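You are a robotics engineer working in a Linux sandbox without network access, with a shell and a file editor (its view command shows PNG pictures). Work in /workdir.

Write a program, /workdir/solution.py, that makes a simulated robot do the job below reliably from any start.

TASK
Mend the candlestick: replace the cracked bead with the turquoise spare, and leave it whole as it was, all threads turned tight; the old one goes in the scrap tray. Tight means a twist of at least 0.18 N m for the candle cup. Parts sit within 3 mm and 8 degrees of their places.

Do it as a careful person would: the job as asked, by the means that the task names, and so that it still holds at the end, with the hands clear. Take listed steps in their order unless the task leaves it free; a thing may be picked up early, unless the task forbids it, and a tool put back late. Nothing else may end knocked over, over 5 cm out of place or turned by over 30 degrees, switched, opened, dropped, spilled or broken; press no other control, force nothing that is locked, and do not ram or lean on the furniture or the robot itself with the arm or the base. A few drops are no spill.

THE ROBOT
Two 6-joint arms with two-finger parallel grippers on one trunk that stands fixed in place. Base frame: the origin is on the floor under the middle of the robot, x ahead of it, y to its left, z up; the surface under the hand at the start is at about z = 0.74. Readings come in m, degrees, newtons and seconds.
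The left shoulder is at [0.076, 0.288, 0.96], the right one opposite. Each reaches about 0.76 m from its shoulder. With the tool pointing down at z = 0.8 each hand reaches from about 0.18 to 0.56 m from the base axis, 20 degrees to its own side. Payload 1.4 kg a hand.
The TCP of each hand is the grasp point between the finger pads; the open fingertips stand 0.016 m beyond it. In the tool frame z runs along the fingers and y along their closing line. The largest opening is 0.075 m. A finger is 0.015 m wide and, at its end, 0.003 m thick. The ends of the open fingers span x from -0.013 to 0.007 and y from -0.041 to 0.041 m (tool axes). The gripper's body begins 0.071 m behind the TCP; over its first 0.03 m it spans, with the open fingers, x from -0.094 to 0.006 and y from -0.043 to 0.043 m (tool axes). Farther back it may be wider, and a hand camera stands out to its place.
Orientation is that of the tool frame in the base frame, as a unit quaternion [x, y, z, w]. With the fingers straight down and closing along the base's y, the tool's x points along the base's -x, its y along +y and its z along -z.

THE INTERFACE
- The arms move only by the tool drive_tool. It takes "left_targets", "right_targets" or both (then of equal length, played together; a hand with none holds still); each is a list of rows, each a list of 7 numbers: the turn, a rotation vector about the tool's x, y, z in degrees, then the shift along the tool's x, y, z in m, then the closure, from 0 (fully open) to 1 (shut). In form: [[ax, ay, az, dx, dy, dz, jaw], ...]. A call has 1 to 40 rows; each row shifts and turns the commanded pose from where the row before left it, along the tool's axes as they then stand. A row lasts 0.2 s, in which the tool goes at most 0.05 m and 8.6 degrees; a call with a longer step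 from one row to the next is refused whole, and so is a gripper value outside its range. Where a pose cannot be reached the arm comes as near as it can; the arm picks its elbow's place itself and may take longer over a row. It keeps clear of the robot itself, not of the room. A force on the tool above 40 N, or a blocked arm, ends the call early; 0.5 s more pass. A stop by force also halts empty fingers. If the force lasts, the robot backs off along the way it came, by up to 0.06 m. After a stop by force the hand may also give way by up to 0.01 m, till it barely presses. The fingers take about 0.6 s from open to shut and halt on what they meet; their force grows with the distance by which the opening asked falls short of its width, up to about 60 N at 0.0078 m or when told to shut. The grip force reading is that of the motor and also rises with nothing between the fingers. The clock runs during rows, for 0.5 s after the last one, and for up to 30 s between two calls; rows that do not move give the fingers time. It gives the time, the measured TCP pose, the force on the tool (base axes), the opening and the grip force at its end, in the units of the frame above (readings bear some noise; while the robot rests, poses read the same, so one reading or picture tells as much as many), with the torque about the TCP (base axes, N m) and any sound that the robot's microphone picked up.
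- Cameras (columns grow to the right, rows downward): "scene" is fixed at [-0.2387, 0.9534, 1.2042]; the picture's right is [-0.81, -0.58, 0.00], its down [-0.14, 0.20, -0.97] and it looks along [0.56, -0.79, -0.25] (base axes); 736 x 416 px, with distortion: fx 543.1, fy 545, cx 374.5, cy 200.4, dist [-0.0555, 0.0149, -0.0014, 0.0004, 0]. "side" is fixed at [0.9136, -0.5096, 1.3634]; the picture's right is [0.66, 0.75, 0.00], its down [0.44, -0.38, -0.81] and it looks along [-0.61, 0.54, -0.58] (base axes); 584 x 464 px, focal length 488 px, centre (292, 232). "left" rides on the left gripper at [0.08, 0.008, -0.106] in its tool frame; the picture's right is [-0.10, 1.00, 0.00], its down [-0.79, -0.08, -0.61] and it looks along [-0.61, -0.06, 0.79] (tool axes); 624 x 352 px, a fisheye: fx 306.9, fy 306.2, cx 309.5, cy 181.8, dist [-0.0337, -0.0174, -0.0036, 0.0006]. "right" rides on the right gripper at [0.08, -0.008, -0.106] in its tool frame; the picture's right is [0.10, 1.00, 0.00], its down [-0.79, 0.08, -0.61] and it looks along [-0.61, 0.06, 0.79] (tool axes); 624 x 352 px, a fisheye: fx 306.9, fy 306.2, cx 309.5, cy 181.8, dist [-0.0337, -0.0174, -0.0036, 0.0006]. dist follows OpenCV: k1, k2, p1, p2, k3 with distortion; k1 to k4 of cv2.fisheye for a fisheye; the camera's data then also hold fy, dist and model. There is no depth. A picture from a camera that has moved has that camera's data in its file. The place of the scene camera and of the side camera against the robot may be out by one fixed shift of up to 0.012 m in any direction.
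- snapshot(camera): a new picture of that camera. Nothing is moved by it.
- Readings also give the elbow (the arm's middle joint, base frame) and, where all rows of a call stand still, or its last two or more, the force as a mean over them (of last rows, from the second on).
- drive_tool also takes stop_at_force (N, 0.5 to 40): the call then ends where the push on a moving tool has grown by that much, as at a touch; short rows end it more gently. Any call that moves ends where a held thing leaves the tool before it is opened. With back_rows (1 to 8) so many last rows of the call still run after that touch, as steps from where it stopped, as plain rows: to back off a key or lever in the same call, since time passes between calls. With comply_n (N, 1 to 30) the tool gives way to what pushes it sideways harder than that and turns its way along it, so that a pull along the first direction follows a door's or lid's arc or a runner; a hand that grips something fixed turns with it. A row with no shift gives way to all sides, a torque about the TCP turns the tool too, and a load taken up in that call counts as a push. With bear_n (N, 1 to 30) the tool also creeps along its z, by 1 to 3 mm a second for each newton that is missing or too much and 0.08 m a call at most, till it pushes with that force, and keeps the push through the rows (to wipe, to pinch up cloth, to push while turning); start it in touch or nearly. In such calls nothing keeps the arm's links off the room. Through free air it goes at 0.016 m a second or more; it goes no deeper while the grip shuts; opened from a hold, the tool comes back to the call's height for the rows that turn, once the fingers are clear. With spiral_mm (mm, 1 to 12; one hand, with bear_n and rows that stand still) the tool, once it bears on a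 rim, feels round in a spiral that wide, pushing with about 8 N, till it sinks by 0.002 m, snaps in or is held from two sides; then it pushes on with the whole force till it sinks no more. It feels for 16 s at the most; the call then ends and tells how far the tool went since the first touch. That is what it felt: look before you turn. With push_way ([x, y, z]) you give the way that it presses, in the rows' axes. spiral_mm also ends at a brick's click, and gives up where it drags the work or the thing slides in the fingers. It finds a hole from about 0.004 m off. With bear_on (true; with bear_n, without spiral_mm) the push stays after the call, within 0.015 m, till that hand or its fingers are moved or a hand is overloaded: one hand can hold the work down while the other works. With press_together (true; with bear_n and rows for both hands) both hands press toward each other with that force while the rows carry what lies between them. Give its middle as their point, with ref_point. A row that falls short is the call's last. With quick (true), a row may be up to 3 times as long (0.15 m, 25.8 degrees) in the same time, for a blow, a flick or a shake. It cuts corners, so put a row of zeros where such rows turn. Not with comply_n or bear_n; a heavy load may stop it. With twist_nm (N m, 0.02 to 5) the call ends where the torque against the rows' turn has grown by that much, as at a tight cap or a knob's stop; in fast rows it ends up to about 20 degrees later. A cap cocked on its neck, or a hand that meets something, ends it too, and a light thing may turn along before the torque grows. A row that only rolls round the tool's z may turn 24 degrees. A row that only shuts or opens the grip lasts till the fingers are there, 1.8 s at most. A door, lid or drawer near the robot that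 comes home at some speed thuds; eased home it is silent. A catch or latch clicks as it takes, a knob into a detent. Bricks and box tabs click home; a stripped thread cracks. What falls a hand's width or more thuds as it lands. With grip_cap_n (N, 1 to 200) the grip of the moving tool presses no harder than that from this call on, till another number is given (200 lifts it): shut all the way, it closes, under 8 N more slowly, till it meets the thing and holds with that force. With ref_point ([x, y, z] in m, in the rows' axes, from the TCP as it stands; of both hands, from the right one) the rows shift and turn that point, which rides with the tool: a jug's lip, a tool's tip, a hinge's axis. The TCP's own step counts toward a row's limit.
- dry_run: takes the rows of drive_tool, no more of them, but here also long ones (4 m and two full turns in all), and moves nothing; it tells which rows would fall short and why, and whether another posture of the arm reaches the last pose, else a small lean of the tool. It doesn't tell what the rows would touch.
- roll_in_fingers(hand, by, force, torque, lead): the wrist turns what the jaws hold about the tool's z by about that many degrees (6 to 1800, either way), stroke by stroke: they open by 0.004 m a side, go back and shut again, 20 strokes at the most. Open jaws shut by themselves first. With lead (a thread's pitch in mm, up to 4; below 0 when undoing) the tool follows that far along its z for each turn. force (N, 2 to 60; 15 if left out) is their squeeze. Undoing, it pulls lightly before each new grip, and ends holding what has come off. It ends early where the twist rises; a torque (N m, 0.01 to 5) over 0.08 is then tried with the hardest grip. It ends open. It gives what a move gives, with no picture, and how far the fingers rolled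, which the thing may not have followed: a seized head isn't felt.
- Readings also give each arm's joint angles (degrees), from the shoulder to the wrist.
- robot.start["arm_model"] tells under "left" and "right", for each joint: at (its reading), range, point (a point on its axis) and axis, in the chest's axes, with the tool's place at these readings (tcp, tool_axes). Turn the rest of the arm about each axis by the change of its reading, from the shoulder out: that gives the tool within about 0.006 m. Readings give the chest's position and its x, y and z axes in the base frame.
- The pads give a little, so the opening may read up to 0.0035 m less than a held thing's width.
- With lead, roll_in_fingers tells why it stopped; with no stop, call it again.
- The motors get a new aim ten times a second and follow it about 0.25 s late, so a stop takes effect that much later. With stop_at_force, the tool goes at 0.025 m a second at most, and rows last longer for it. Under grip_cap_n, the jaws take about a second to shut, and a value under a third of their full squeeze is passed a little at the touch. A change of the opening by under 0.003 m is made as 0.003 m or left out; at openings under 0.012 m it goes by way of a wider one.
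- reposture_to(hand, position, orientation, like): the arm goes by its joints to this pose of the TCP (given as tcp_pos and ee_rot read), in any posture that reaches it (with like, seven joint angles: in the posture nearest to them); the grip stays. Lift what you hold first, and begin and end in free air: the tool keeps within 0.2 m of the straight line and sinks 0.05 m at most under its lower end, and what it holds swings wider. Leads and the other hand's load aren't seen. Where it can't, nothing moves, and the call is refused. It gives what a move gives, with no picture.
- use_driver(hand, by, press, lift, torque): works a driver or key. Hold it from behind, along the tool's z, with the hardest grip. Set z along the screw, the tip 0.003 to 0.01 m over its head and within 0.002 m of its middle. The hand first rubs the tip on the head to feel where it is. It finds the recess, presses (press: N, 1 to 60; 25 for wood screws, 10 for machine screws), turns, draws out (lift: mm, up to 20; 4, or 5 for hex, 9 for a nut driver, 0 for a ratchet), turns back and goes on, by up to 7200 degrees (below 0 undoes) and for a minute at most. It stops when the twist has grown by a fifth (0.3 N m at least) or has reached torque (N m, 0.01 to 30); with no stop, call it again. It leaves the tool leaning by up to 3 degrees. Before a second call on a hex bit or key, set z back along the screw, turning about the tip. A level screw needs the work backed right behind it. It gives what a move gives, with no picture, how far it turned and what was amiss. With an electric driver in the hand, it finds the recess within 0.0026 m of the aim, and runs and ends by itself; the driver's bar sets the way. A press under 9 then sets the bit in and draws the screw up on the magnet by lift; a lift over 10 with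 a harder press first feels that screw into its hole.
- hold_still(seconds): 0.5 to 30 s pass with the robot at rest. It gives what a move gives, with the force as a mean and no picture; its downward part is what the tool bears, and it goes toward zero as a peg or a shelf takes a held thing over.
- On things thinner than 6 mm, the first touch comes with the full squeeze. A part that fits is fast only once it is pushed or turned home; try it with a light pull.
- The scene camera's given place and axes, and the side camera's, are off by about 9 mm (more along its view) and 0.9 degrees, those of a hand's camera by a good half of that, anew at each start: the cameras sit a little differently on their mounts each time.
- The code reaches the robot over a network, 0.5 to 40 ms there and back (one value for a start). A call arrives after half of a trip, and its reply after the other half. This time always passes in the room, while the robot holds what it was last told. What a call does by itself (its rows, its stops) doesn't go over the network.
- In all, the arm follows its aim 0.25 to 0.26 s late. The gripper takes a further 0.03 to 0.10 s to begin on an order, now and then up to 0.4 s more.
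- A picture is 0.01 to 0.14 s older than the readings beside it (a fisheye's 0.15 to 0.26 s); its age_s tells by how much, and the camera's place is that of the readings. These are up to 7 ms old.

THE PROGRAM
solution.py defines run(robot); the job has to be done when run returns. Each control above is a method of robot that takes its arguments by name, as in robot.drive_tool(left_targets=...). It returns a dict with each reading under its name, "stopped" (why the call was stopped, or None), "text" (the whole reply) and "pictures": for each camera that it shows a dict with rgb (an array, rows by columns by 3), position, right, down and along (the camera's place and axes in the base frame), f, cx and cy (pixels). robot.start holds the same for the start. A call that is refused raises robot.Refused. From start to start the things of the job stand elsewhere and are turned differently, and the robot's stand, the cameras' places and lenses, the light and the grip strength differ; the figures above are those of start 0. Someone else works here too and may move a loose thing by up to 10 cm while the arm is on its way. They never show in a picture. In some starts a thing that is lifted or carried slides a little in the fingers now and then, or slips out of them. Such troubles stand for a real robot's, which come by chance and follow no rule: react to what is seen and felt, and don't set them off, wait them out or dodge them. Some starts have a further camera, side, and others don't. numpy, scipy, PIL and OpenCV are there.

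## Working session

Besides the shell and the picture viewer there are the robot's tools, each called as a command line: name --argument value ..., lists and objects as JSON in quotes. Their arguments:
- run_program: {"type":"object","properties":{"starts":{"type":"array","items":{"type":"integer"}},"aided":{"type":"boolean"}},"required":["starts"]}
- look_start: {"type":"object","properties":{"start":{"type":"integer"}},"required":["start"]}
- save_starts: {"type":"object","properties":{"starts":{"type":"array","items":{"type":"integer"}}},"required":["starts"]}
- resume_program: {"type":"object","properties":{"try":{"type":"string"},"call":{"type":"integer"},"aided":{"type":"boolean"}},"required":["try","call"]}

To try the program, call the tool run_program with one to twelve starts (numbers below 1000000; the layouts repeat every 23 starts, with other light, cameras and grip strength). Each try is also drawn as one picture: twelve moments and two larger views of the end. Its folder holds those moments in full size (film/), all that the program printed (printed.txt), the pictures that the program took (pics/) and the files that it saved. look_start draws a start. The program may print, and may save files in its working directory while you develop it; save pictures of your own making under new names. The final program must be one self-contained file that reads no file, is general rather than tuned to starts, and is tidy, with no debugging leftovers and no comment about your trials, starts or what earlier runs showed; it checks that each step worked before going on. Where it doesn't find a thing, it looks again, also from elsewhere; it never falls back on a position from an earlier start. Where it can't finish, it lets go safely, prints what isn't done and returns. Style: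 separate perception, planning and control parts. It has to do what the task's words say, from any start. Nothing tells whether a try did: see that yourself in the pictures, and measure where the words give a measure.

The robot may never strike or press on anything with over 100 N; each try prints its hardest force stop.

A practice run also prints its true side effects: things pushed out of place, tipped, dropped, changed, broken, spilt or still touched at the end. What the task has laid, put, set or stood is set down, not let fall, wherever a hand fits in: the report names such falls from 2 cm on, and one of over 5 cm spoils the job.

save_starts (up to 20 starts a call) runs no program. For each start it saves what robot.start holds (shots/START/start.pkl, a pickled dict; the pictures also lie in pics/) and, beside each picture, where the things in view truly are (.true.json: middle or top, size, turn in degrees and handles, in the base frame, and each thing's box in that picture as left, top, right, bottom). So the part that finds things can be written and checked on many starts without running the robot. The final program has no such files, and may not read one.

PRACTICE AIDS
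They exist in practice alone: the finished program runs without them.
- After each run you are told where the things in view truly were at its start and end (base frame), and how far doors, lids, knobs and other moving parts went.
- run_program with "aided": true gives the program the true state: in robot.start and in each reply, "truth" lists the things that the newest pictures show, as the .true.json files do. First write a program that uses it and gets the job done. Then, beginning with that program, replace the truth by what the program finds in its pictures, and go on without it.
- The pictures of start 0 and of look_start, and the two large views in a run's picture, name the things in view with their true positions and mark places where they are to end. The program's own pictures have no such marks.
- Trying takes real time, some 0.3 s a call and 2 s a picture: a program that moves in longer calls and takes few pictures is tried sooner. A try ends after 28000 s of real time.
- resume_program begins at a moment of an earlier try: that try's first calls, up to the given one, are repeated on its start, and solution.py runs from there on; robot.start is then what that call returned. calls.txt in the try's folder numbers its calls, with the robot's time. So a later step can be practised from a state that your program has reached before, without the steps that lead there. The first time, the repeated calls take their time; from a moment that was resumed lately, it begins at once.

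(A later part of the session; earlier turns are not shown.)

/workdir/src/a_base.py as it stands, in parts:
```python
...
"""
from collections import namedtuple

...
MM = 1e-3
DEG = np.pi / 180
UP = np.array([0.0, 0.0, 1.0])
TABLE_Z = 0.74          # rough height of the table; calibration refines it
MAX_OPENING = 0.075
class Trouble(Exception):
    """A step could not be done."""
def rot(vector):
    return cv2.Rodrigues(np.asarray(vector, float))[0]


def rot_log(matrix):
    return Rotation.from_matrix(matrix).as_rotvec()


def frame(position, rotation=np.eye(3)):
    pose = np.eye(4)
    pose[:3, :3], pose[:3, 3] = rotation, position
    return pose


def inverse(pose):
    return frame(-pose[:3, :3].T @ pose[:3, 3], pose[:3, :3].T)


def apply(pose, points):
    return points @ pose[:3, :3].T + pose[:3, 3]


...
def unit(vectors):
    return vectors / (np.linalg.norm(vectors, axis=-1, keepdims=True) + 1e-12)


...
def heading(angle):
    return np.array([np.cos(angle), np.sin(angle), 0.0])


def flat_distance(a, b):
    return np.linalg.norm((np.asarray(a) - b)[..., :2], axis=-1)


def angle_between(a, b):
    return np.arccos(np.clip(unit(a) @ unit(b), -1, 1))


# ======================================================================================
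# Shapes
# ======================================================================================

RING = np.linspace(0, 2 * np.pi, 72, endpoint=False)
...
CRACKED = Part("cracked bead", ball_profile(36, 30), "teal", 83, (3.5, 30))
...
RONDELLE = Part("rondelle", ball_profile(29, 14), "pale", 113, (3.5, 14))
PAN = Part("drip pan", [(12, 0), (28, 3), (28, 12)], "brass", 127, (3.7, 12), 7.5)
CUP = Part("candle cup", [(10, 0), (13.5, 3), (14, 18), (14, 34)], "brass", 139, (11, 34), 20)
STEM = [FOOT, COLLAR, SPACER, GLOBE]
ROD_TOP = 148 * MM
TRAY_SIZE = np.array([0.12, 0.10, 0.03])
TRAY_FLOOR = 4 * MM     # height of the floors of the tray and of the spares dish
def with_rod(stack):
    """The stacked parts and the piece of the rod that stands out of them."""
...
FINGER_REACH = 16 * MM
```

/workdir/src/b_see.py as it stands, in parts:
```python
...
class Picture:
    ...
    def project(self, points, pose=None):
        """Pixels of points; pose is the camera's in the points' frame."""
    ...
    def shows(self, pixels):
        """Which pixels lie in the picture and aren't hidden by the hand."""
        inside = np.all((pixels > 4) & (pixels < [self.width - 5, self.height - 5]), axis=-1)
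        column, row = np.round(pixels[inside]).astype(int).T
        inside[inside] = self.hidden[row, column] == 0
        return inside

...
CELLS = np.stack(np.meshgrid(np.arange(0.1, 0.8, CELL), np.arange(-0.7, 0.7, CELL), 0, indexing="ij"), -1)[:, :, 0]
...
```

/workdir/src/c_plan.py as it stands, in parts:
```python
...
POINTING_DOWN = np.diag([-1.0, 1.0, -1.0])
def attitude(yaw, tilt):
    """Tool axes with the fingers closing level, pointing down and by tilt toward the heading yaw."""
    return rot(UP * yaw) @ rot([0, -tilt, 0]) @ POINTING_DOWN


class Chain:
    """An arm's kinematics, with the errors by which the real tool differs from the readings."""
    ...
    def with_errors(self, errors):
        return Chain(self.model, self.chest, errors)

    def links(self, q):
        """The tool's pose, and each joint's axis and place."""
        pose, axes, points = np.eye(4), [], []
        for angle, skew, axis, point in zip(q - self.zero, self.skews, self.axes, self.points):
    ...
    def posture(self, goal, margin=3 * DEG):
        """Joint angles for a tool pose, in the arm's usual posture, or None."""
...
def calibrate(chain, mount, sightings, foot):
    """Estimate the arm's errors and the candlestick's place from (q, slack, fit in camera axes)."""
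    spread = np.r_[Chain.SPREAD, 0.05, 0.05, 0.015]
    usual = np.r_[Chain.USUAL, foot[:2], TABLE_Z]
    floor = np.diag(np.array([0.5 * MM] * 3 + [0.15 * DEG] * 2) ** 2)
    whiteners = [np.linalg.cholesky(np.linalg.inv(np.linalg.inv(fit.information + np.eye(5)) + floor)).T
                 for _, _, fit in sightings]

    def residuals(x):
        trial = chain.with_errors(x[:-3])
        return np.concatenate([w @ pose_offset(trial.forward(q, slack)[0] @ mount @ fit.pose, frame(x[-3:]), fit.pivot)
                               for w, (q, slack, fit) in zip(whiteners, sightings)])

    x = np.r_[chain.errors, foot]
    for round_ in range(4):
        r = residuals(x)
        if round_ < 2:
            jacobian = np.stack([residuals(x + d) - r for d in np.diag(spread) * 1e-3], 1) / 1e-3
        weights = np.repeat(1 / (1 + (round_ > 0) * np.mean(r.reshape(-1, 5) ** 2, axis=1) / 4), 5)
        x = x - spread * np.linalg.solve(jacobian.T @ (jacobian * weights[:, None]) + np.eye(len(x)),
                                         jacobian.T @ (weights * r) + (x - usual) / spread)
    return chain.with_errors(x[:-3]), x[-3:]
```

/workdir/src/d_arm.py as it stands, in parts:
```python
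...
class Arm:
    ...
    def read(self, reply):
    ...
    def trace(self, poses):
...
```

```bash
cd /workdir && head -c 1500 runs/022_start10/printed.txt; echo; cat runs/009_start10/calls.txt | head -12; ls runs/009_start10/pics | head -5
cat > src/c_plan2.py <<'E'


FULL_STACK = STEM + [CRACKED, RONDELLE, PAN, CUP]
HOVER = 0.05            # height at which things are carried over the table
ROD_HOVER = 0.022       # height at which things are carried over the rod's tip
BARE_NEEDED = 0.05      # radius of bare table that a parked part needs

# Balls (x, y, z, radius; tool axes) that cover one finger, and the rest of the hand with its camera.
FINGER_BALLS = MM * np.array([[1, 2, 11, 5], [-4, 4, -3, 10], [-10, 8, -22, 16], [-28, 10, -45, 18], [-4, 13, -52, 16]])
BODY_BALLS = MM * np.array([[x, y, -92, 24] for x in (-76, -44, -12) for y in (-32, 0, 32)]
                           + [[-44, 0, z, 48] for z in (-125, -165, -205)] + [[80, 0, -110, 28], [40, 0, -120, 28]])


class Scene:
    """What is known of the things on the table, in the calibrated frame."""

    def __init__(self):
        self.foot = None                    # middle of the candlestick's underside
        self.stack = list(FULL_STACK)
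        self.loose = {}                     # part -> place of its underside
        self.tray = None                    # pose of the tray's underside
        self.bare = np.zeros(CELLS.shape[:2])

    @property
    def table_z(self):
        return TABLE_Z if self.foot is None else self.foot[2]

    def obstacles(self, stick=True, tray=True, without=None):
        """Upright cylinders (x, y, top, radius): the robot's stand and columns, and the things."""
        rows = [[-9.85, 0, 0.92, 10.0], [0.06, 0.3, 1.2, 0.06], [0.06, -0.3, 1.2, 0.06]]
        if stick and self.foot is not None:
            rows += [[*(self.foot + UP * (part.seat + part.height)), part.radius] for part in with_rod(self.stack)]
        if tray and self.tray is not None:
            rows.append([*(self.tray[:3, 3] + UP * TRAY_SIZE[2]), np.linalg.norm(TRAY_SIZE[:2]) / 2])
        rows += [[*(place + UP * part.height), part.radius] for part, place in self.loose.items() if part is not without]
        return np.array(rows)


def hand_balls(opening, part=None, held=None):
    finger = FINGER_BALLS + [0, opening / 2, 0, 0]
    load = [] if part is None else [[*apply(held, UP * part.height / 2), np.hypot(part.radius, part.height / 4)]]
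    return np.vstack([finger, finger * [1, -1, 1, 1], BODY_BALLS, *load])


def clearance(pose, balls, obstacles):
    """The distance from the balls, carried at this tool pose, to each obstacle."""
    centres = apply(pose, balls[:, :3])[:, None]
    aside = flat_distance(centres, obstacles[:, :3]) - obstacles[:, 3]
    above = centres[..., 2] - obstacles[:, 2]
    distance = np.hypot(np.maximum(aside, 0), np.maximum(above, 0)) + np.minimum(np.maximum(aside, above), 0)
    return np.min(distance - balls[:, 3:], axis=0)


def raised(pose, height):
    return frame(UP * height) @ pose


def plan_route(arm, scene, goal, balls):
    """Joint angles along the lowest clear way from the arm's pose to the goal."""
    base = arm.chain.base * [1, 1, 0]
    obstacles = np.vstack([scene.obstacles(), [0, 0, scene.table_z + 0.02, 10.0]])
    start = arm.pose
    needed = np.minimum(arm.margin, np.minimum(clearance(start, balls, obstacles),
                                               clearance(goal, balls, obstacles)) - 2 * MM)

    def polar(pose):
        bearing = arm.chain.bearing(pose[:3, 3])
        axes = rot(-UP * bearing) @ pose[:3, :3]
        swing = np.arctan2(-axes[0, 1], axes[1, 1])
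        lean = rot_log(rot(-UP * swing) @ axes @ POINTING_DOWN)
        return np.r_[bearing, flat_distance(pose[:3, 3], base), pose[2, 3], swing, lean]

    def poses(corners):
        for a, b in zip(corners, corners[1:]):
            count = int(np.ceil(np.max(np.abs(b - a) / [3 * DEG, 0.02, 0.02, *[6 * DEG] * 4])))
            for bearing, radius, z, swing, *lean in np.linspace(a, b, count + 1)[1:]:
                yield frame(base + heading(bearing) * radius + UP * z,
                            rot(UP * (bearing + swing)) @ rot(lean) @ POINTING_DOWN)

    first, last = polar(start), polar(goal)
    ways = [[first, last]]
    for z in np.arange(max(first[2], last[2]), 1.06, 0.02):
        for radius in (1.0, 0.48, 0.44, 0.38, 0.3, 0.24):
            over = [np.r_[end[0], min(end[1], radius), z, end[3:]] for end in (first, last)]
            ways.append([first, *over, last])
    for way in ways:
        path = list(poses(way)) or [goal]
        if all((clearance(pose, balls, obstacles) >= needed).all() for pose in path):
            try:
                return arm.trace(path)
            except Trouble:
                continue
    raise Trouble(f"there is no clear way for the {arm.side} arm")


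def plan_view(arm, scene, target, swing, tilt, back, height):
    """A tool pose from which the camera sees the target, as near as may be to the wished one.

    The wish: the hand swung round the target, tilted, that far back from it and that high over the table.
    """
    bearing = arm.chain.bearing(target)
    stage = target - heading(bearing) * max(0.0, flat_distance(target, arm.chain.base) - 0.47)
    points = target + 0.015 * np.vstack([np.eye(3), -np.eye(3)])
    obstacles, balls = scene.obstacles(), hand_balls(MAX_OPENING)
    changes = itertools.product(range(-3, 4), range(-3, 4), range(-4, 7), range(-2, 5))
    for a, b, c, d in sorted(changes, key=lambda change: np.dot(change, change)):
        yaw, z = bearing + swing + a * 15 * DEG, height + d * 0.025
        pose = frame([*(stage - heading(yaw) * (back + c * 0.02))[:2], scene.table_z + z],
                     attitude(yaw, tilt + b * 6 * DEG))
        if (z > 0.08 + arm.margin and clearance(pose, balls, obstacles).min() > arm.margin
                and arm.lens.shows(arm.lens.project(points, pose @ arm.mount)).all()
                and arm.chain.posture(pose) is not None):
            return pose
    return None


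def grasp(part, tilt):
    """The part's pose in the tool frame when it is taken upright with this tilt of the hand."""
    tip_room = 5 * MM if part.height > 0.02 else 1.2 * MM
    depth = FINGER_REACH - (part.waist - tip_room - 7 * MM * abs(np.sin(tilt))) / np.cos(tilt)
    axes = attitude(0.0, tilt)
    return inverse(frame(UP * part.waist - axes[:, 2] * max(depth, 3 * MM), axes))


def tool_pose(held, place, yaw):
    """The tool pose with this heading that has the held part upright at the place."""
    axes = upright(attitude(yaw, 0.0) @ held[:3, 2]).T @ attitude(yaw, 0.0)
    return frame(place - axes @ held[:3, 3], axes)


def approach(arm, scene, part, held, place, site):
    """The heading from which the arm can take or set the part at a place on the rod, table or tray; or None."""
    if flat_distance(place, arm.chain.base) > 0.66:
        return None
    rise = ROD_TOP + ROD_HOVER + 0.01 - part.seat if site == "rod" else HOVER + 0.01
    obstacles = scene.obstacles(stick=site != "rod", tray=site != "tray", without=part)
    balls = hand_balls(2 * part.radius + 0.012)
    for swing in (0, 15, -15, 30, -30, 45, -45, 60, -60, 80, -80):
        yaw = arm.chain.bearing(place) + swing * DEG
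        pose = tool_pose(held, place, yaw)
        ends = [pose, raised(pose, rise)]
        if (min(clearance(end, balls, obstacles).min() for end in ends) > 0.6 * arm.margin
                and all(arm.chain.posture(end, 4 * DEG) is not None for end in ends)):
            return yaw
        if swing == 0 and flat_distance(place, arm.chain.base) > 0.4 and arm.chain.posture(pose, 0.0) is None:
            return None
    return None


def parking_places(scene, part, arms):
    """Bare places on the table, the handiest for these arms first."""
    places = CELLS[::3, ::3].reshape(-1, 3) + UP * scene.table_z
    bare = scene.bare[::3, ::3].ravel()
    things = scene.obstacles(without=part)
    room = np.minimum(bare, np.min(flat_distance(places[:, None], things[:, :3]) - things[:, 3], axis=1))
    cost = flat_distance(places, scene.foot) - 2 * np.minimum(room, 0.07)
    for arm in arms:
        radius = flat_distance(places, arm.chain.base)
        cost += 2 * np.maximum(radius - 0.38, 0) + 2 * np.maximum(0.28 - radius, 0) + 10 * (radius > 0.58)
    return [places[k] for k in np.argsort(cost)[:150] if room[k] >= BARE_NEEDED and cost[k] < 5]


def destinations(arm, scene, part, site):
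    """The places at which this arm might leave the part."""
    if site == "rod":
        return [scene.foot + UP * part.seat]
    if site == "tray":
        middle = scene.tray[:3, 3] + UP * TRAY_FLOOR
        return [middle + heading(arm.chain.bearing(middle)) * shift for shift in (0, -0.015, 0.015)]
    return parking_places(scene, part, [arm])


Transfer = namedtuple("Transfer", "arm held yaw site place")    # yaw: the heading for taking the part


def plan_transfer(arms, scene, part, source, site):
    """The next move of a part toward the site: straight there, or else to a stop on the table.

    The first of the arms is the one that works on the candlestick.
    """
    origin = "rod" if part in scene.stack else "table"

    def grips(place, where):
        for arm in arms[:1] if where == "rod" else arms:
            for tilt in (14, 18, 10, 22, 5, 26) + (() if where == "rod" else (0, 30, 34)):
                held = grasp(part, tilt * DEG)
                yaw = approach(arm, scene, part, held, place, where)
                if yaw is not None:
                    yield arm, held, yaw

    takes = list(grips(source, origin))
    if not takes:
        raise Trouble(f"no arm can take the {part.name}")
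    for arm, held, yaw in takes:
        if site == "rod" and (arm is not arms[0] or angle_between(held[:3, 2], -UP) > 27 * DEG):
            continue
        for place in destinations(arm, scene, part, site):
            if approach(arm, scene, part, held, place, site) is not None:
                return Transfer(arm, held, yaw, site, place)

    leaves = [] if site == "table" else [(arm, held) for other in arms for place in destinations(other, scene, part, site)
                                         for arm, held, _ in grips(place, site) if arm is other]
    for (arm, held, yaw), (onward, onward_held) in itertools.islice(itertools.product(takes, leaves[:3]), 12):
        for place in parking_places(scene, part, [arm, onward])[:40]:
            if (approach(arm, scene, part, held, place, "table") is not None
                    and approach(onward, scene, part, onward_held, place, "table") is not None):
                return Transfer(arm, held, yaw, "table", place)
    raise Trouble(f"the {part.name} can't be brought to the {site}")


def stroke_ends(arm, scene, held, place):
    """The widest pair of headings between which the hand can swing round the cup."""
    bearing = arm.chain.bearing(place)
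    obstacles, balls = scene.obstacles(stick=False), hand_balls(0.045)
    ends = []
    for sign in (-1, 1):
        swing = 0.0
        while swing < 74 * DEG:
            pose = tool_pose(held, place, bearing + sign * (swing + 5 * DEG))
            if (clearance(pose, balls, obstacles).min() < arm.margin
                    or arm.chain.posture(raised(pose, 0.012), 5 * DEG) is None):
                break
            swing += 5 * DEG
        ends.append(bearing + sign * swing)
    if ends[1] - ends[0] < 30 * DEG:
        raise Trouble("the hand has no room to turn the cup")
    return ends
E
python3 - <<'E'
s=open('src/a_base.py').read()
s=s.replace('from collections import namedtuple','import itertools\nfrom collections import namedtuple')
s=s.replace('''

# ======================================================================================
# Shapes''','''

def upright(axis):
    """The least rotation that takes z to this axis."""
    return rot(unit(np.cross(UP, axis)) * angle_between(UP, axis))


# ======================================================================================
# Shapes''')
open('src/a_base.py','w').write(s)
s=open('src/c_plan.py').read()
s=s.replace('''        return Chain(self.model, self.chest, errors)
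''','''        return Chain(self.model, self.chest, errors)

    def shifted(self, shift):
        return Chain(self.model, frame(shift) @ self.chest, self.errors)
''')
s=s.replace('''    """Estimate the arm's errors and the candlestick's place from (q, slack, fit in camera axes)."""''','''    """The arm's errors and the candlestick's place from (q, slack, fit in camera axes); and each misfit."""''')
s=s.replace("    return chain.with_errors(x[:-3]), x[-3:]\n","    return chain.with_errors(x[:-3]), x[-3:], np.sqrt(np.mean(residuals(x).reshape(-1, 5) ** 2, axis=1))\n")
open('src/c_plan.py','w').write(s)
E
```

```text
N 0 grip 58.9 0.0273 [32.0, -17.0]
0 t-0.0 Tz-0.03 Fz0 z-0.1 0,0 | 2 t0.6 Tz0.12 Fz2 z0.0 0,0 | 4 t2.4 Tz0.21 Fz0 z-0.0 -2,-2 | 6 t4.4 Tz0.19 Fz0 z-0.0 -3,-4 | 8 t6.4 Tz0.21 Fz1 z-0.0 -5,-6 | 
N 6 grip 58.6 0.0276 [27.0, -23.0]
0 t-0.1 Tz0.03 Fz4 z-1.4 0,0 | 2 t0.3 Tz0.24 Fz5 z-1.2 0,0 | 4 t2.1 Tz0.30 Fz5 z-1.4 -2,-2 | 6 t3.7 Tz0.31 Fz4 z-1.3 -3,-3 | 8 t5.8 Tz0.25 Fz5 z-1.2 -4,-5 | 10 t7.8 Tz0.29 Fz4 z-1.4 -5,-7 | 
N 12 grip 58.9 0.0273 [22.0, -30.0]
0 t-0.1 Tz0.03 Fz13 z-2.1 0,-1 | 2 t0.2 Tz0.21 Fz12 z-2.2 0,-1 | 4 t1.7 Tz0.32 Fz12 z-2.3 0,-2 | 6 t3.7 Tz0.35 Fz12 z-2.2 0,-4 | 8 t5.3 Tz0.37 Fz11 z-2.3 -1,-6 | 10 t7.5 Tz0.37 Fz10 z-2.4 -2,-8 | 12 t9.3 Tz0.32 Fz10 z-2.3 -3,-10 | 14 t11.3 Tz0.39 Fz10 z-2.4 -4,-12 | 16 t13.1 Tz0.44 Fz12 z-2.5 -6,-13 | 
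N 18 grip 59.0 0.0273 [16.0, -43.0]
0 t-0.1 Tz-0.06 Fz15 z-3.9 0,0 | 2 t0.7 Tz0.15 Fz16 z-4.1 0,0 | 4 t2.9 Tz0.16 Fz15 z-4.3 0,0 | 6 t4.8 Tz0.11 Fz15 z-4.8 0,0 | 8 t6.3 Tz0.19 Fz16 z-5.0 0,0 | 10 t7.8 Tz0.32 Fz15 z-5.2 0,-1 | 12 t9.3 Tz0.43 Fz15 z-5.2 0,-2 | 14 t11.0 Tz0.46 Fz14 z-5.3 0,-3 | 
[16.0, -46.0]

1 0.8 s reposture_to
2 2.9 s drive_tool
3 3.8 s drive_tool
4 4.5 s drive_tool
5 4.5 s snapshot
6 5.7 s drive_tool
7 6.4 s drive_tool
8 6.4 s snapshot
9 7.6 s drive_tool
10 8.3 s drive_tool
11 8.3 s snapshot
12 10.0 s drive_tool
331_side.json
331_side.png
334_right.json
334_right.png
335_right.json
```

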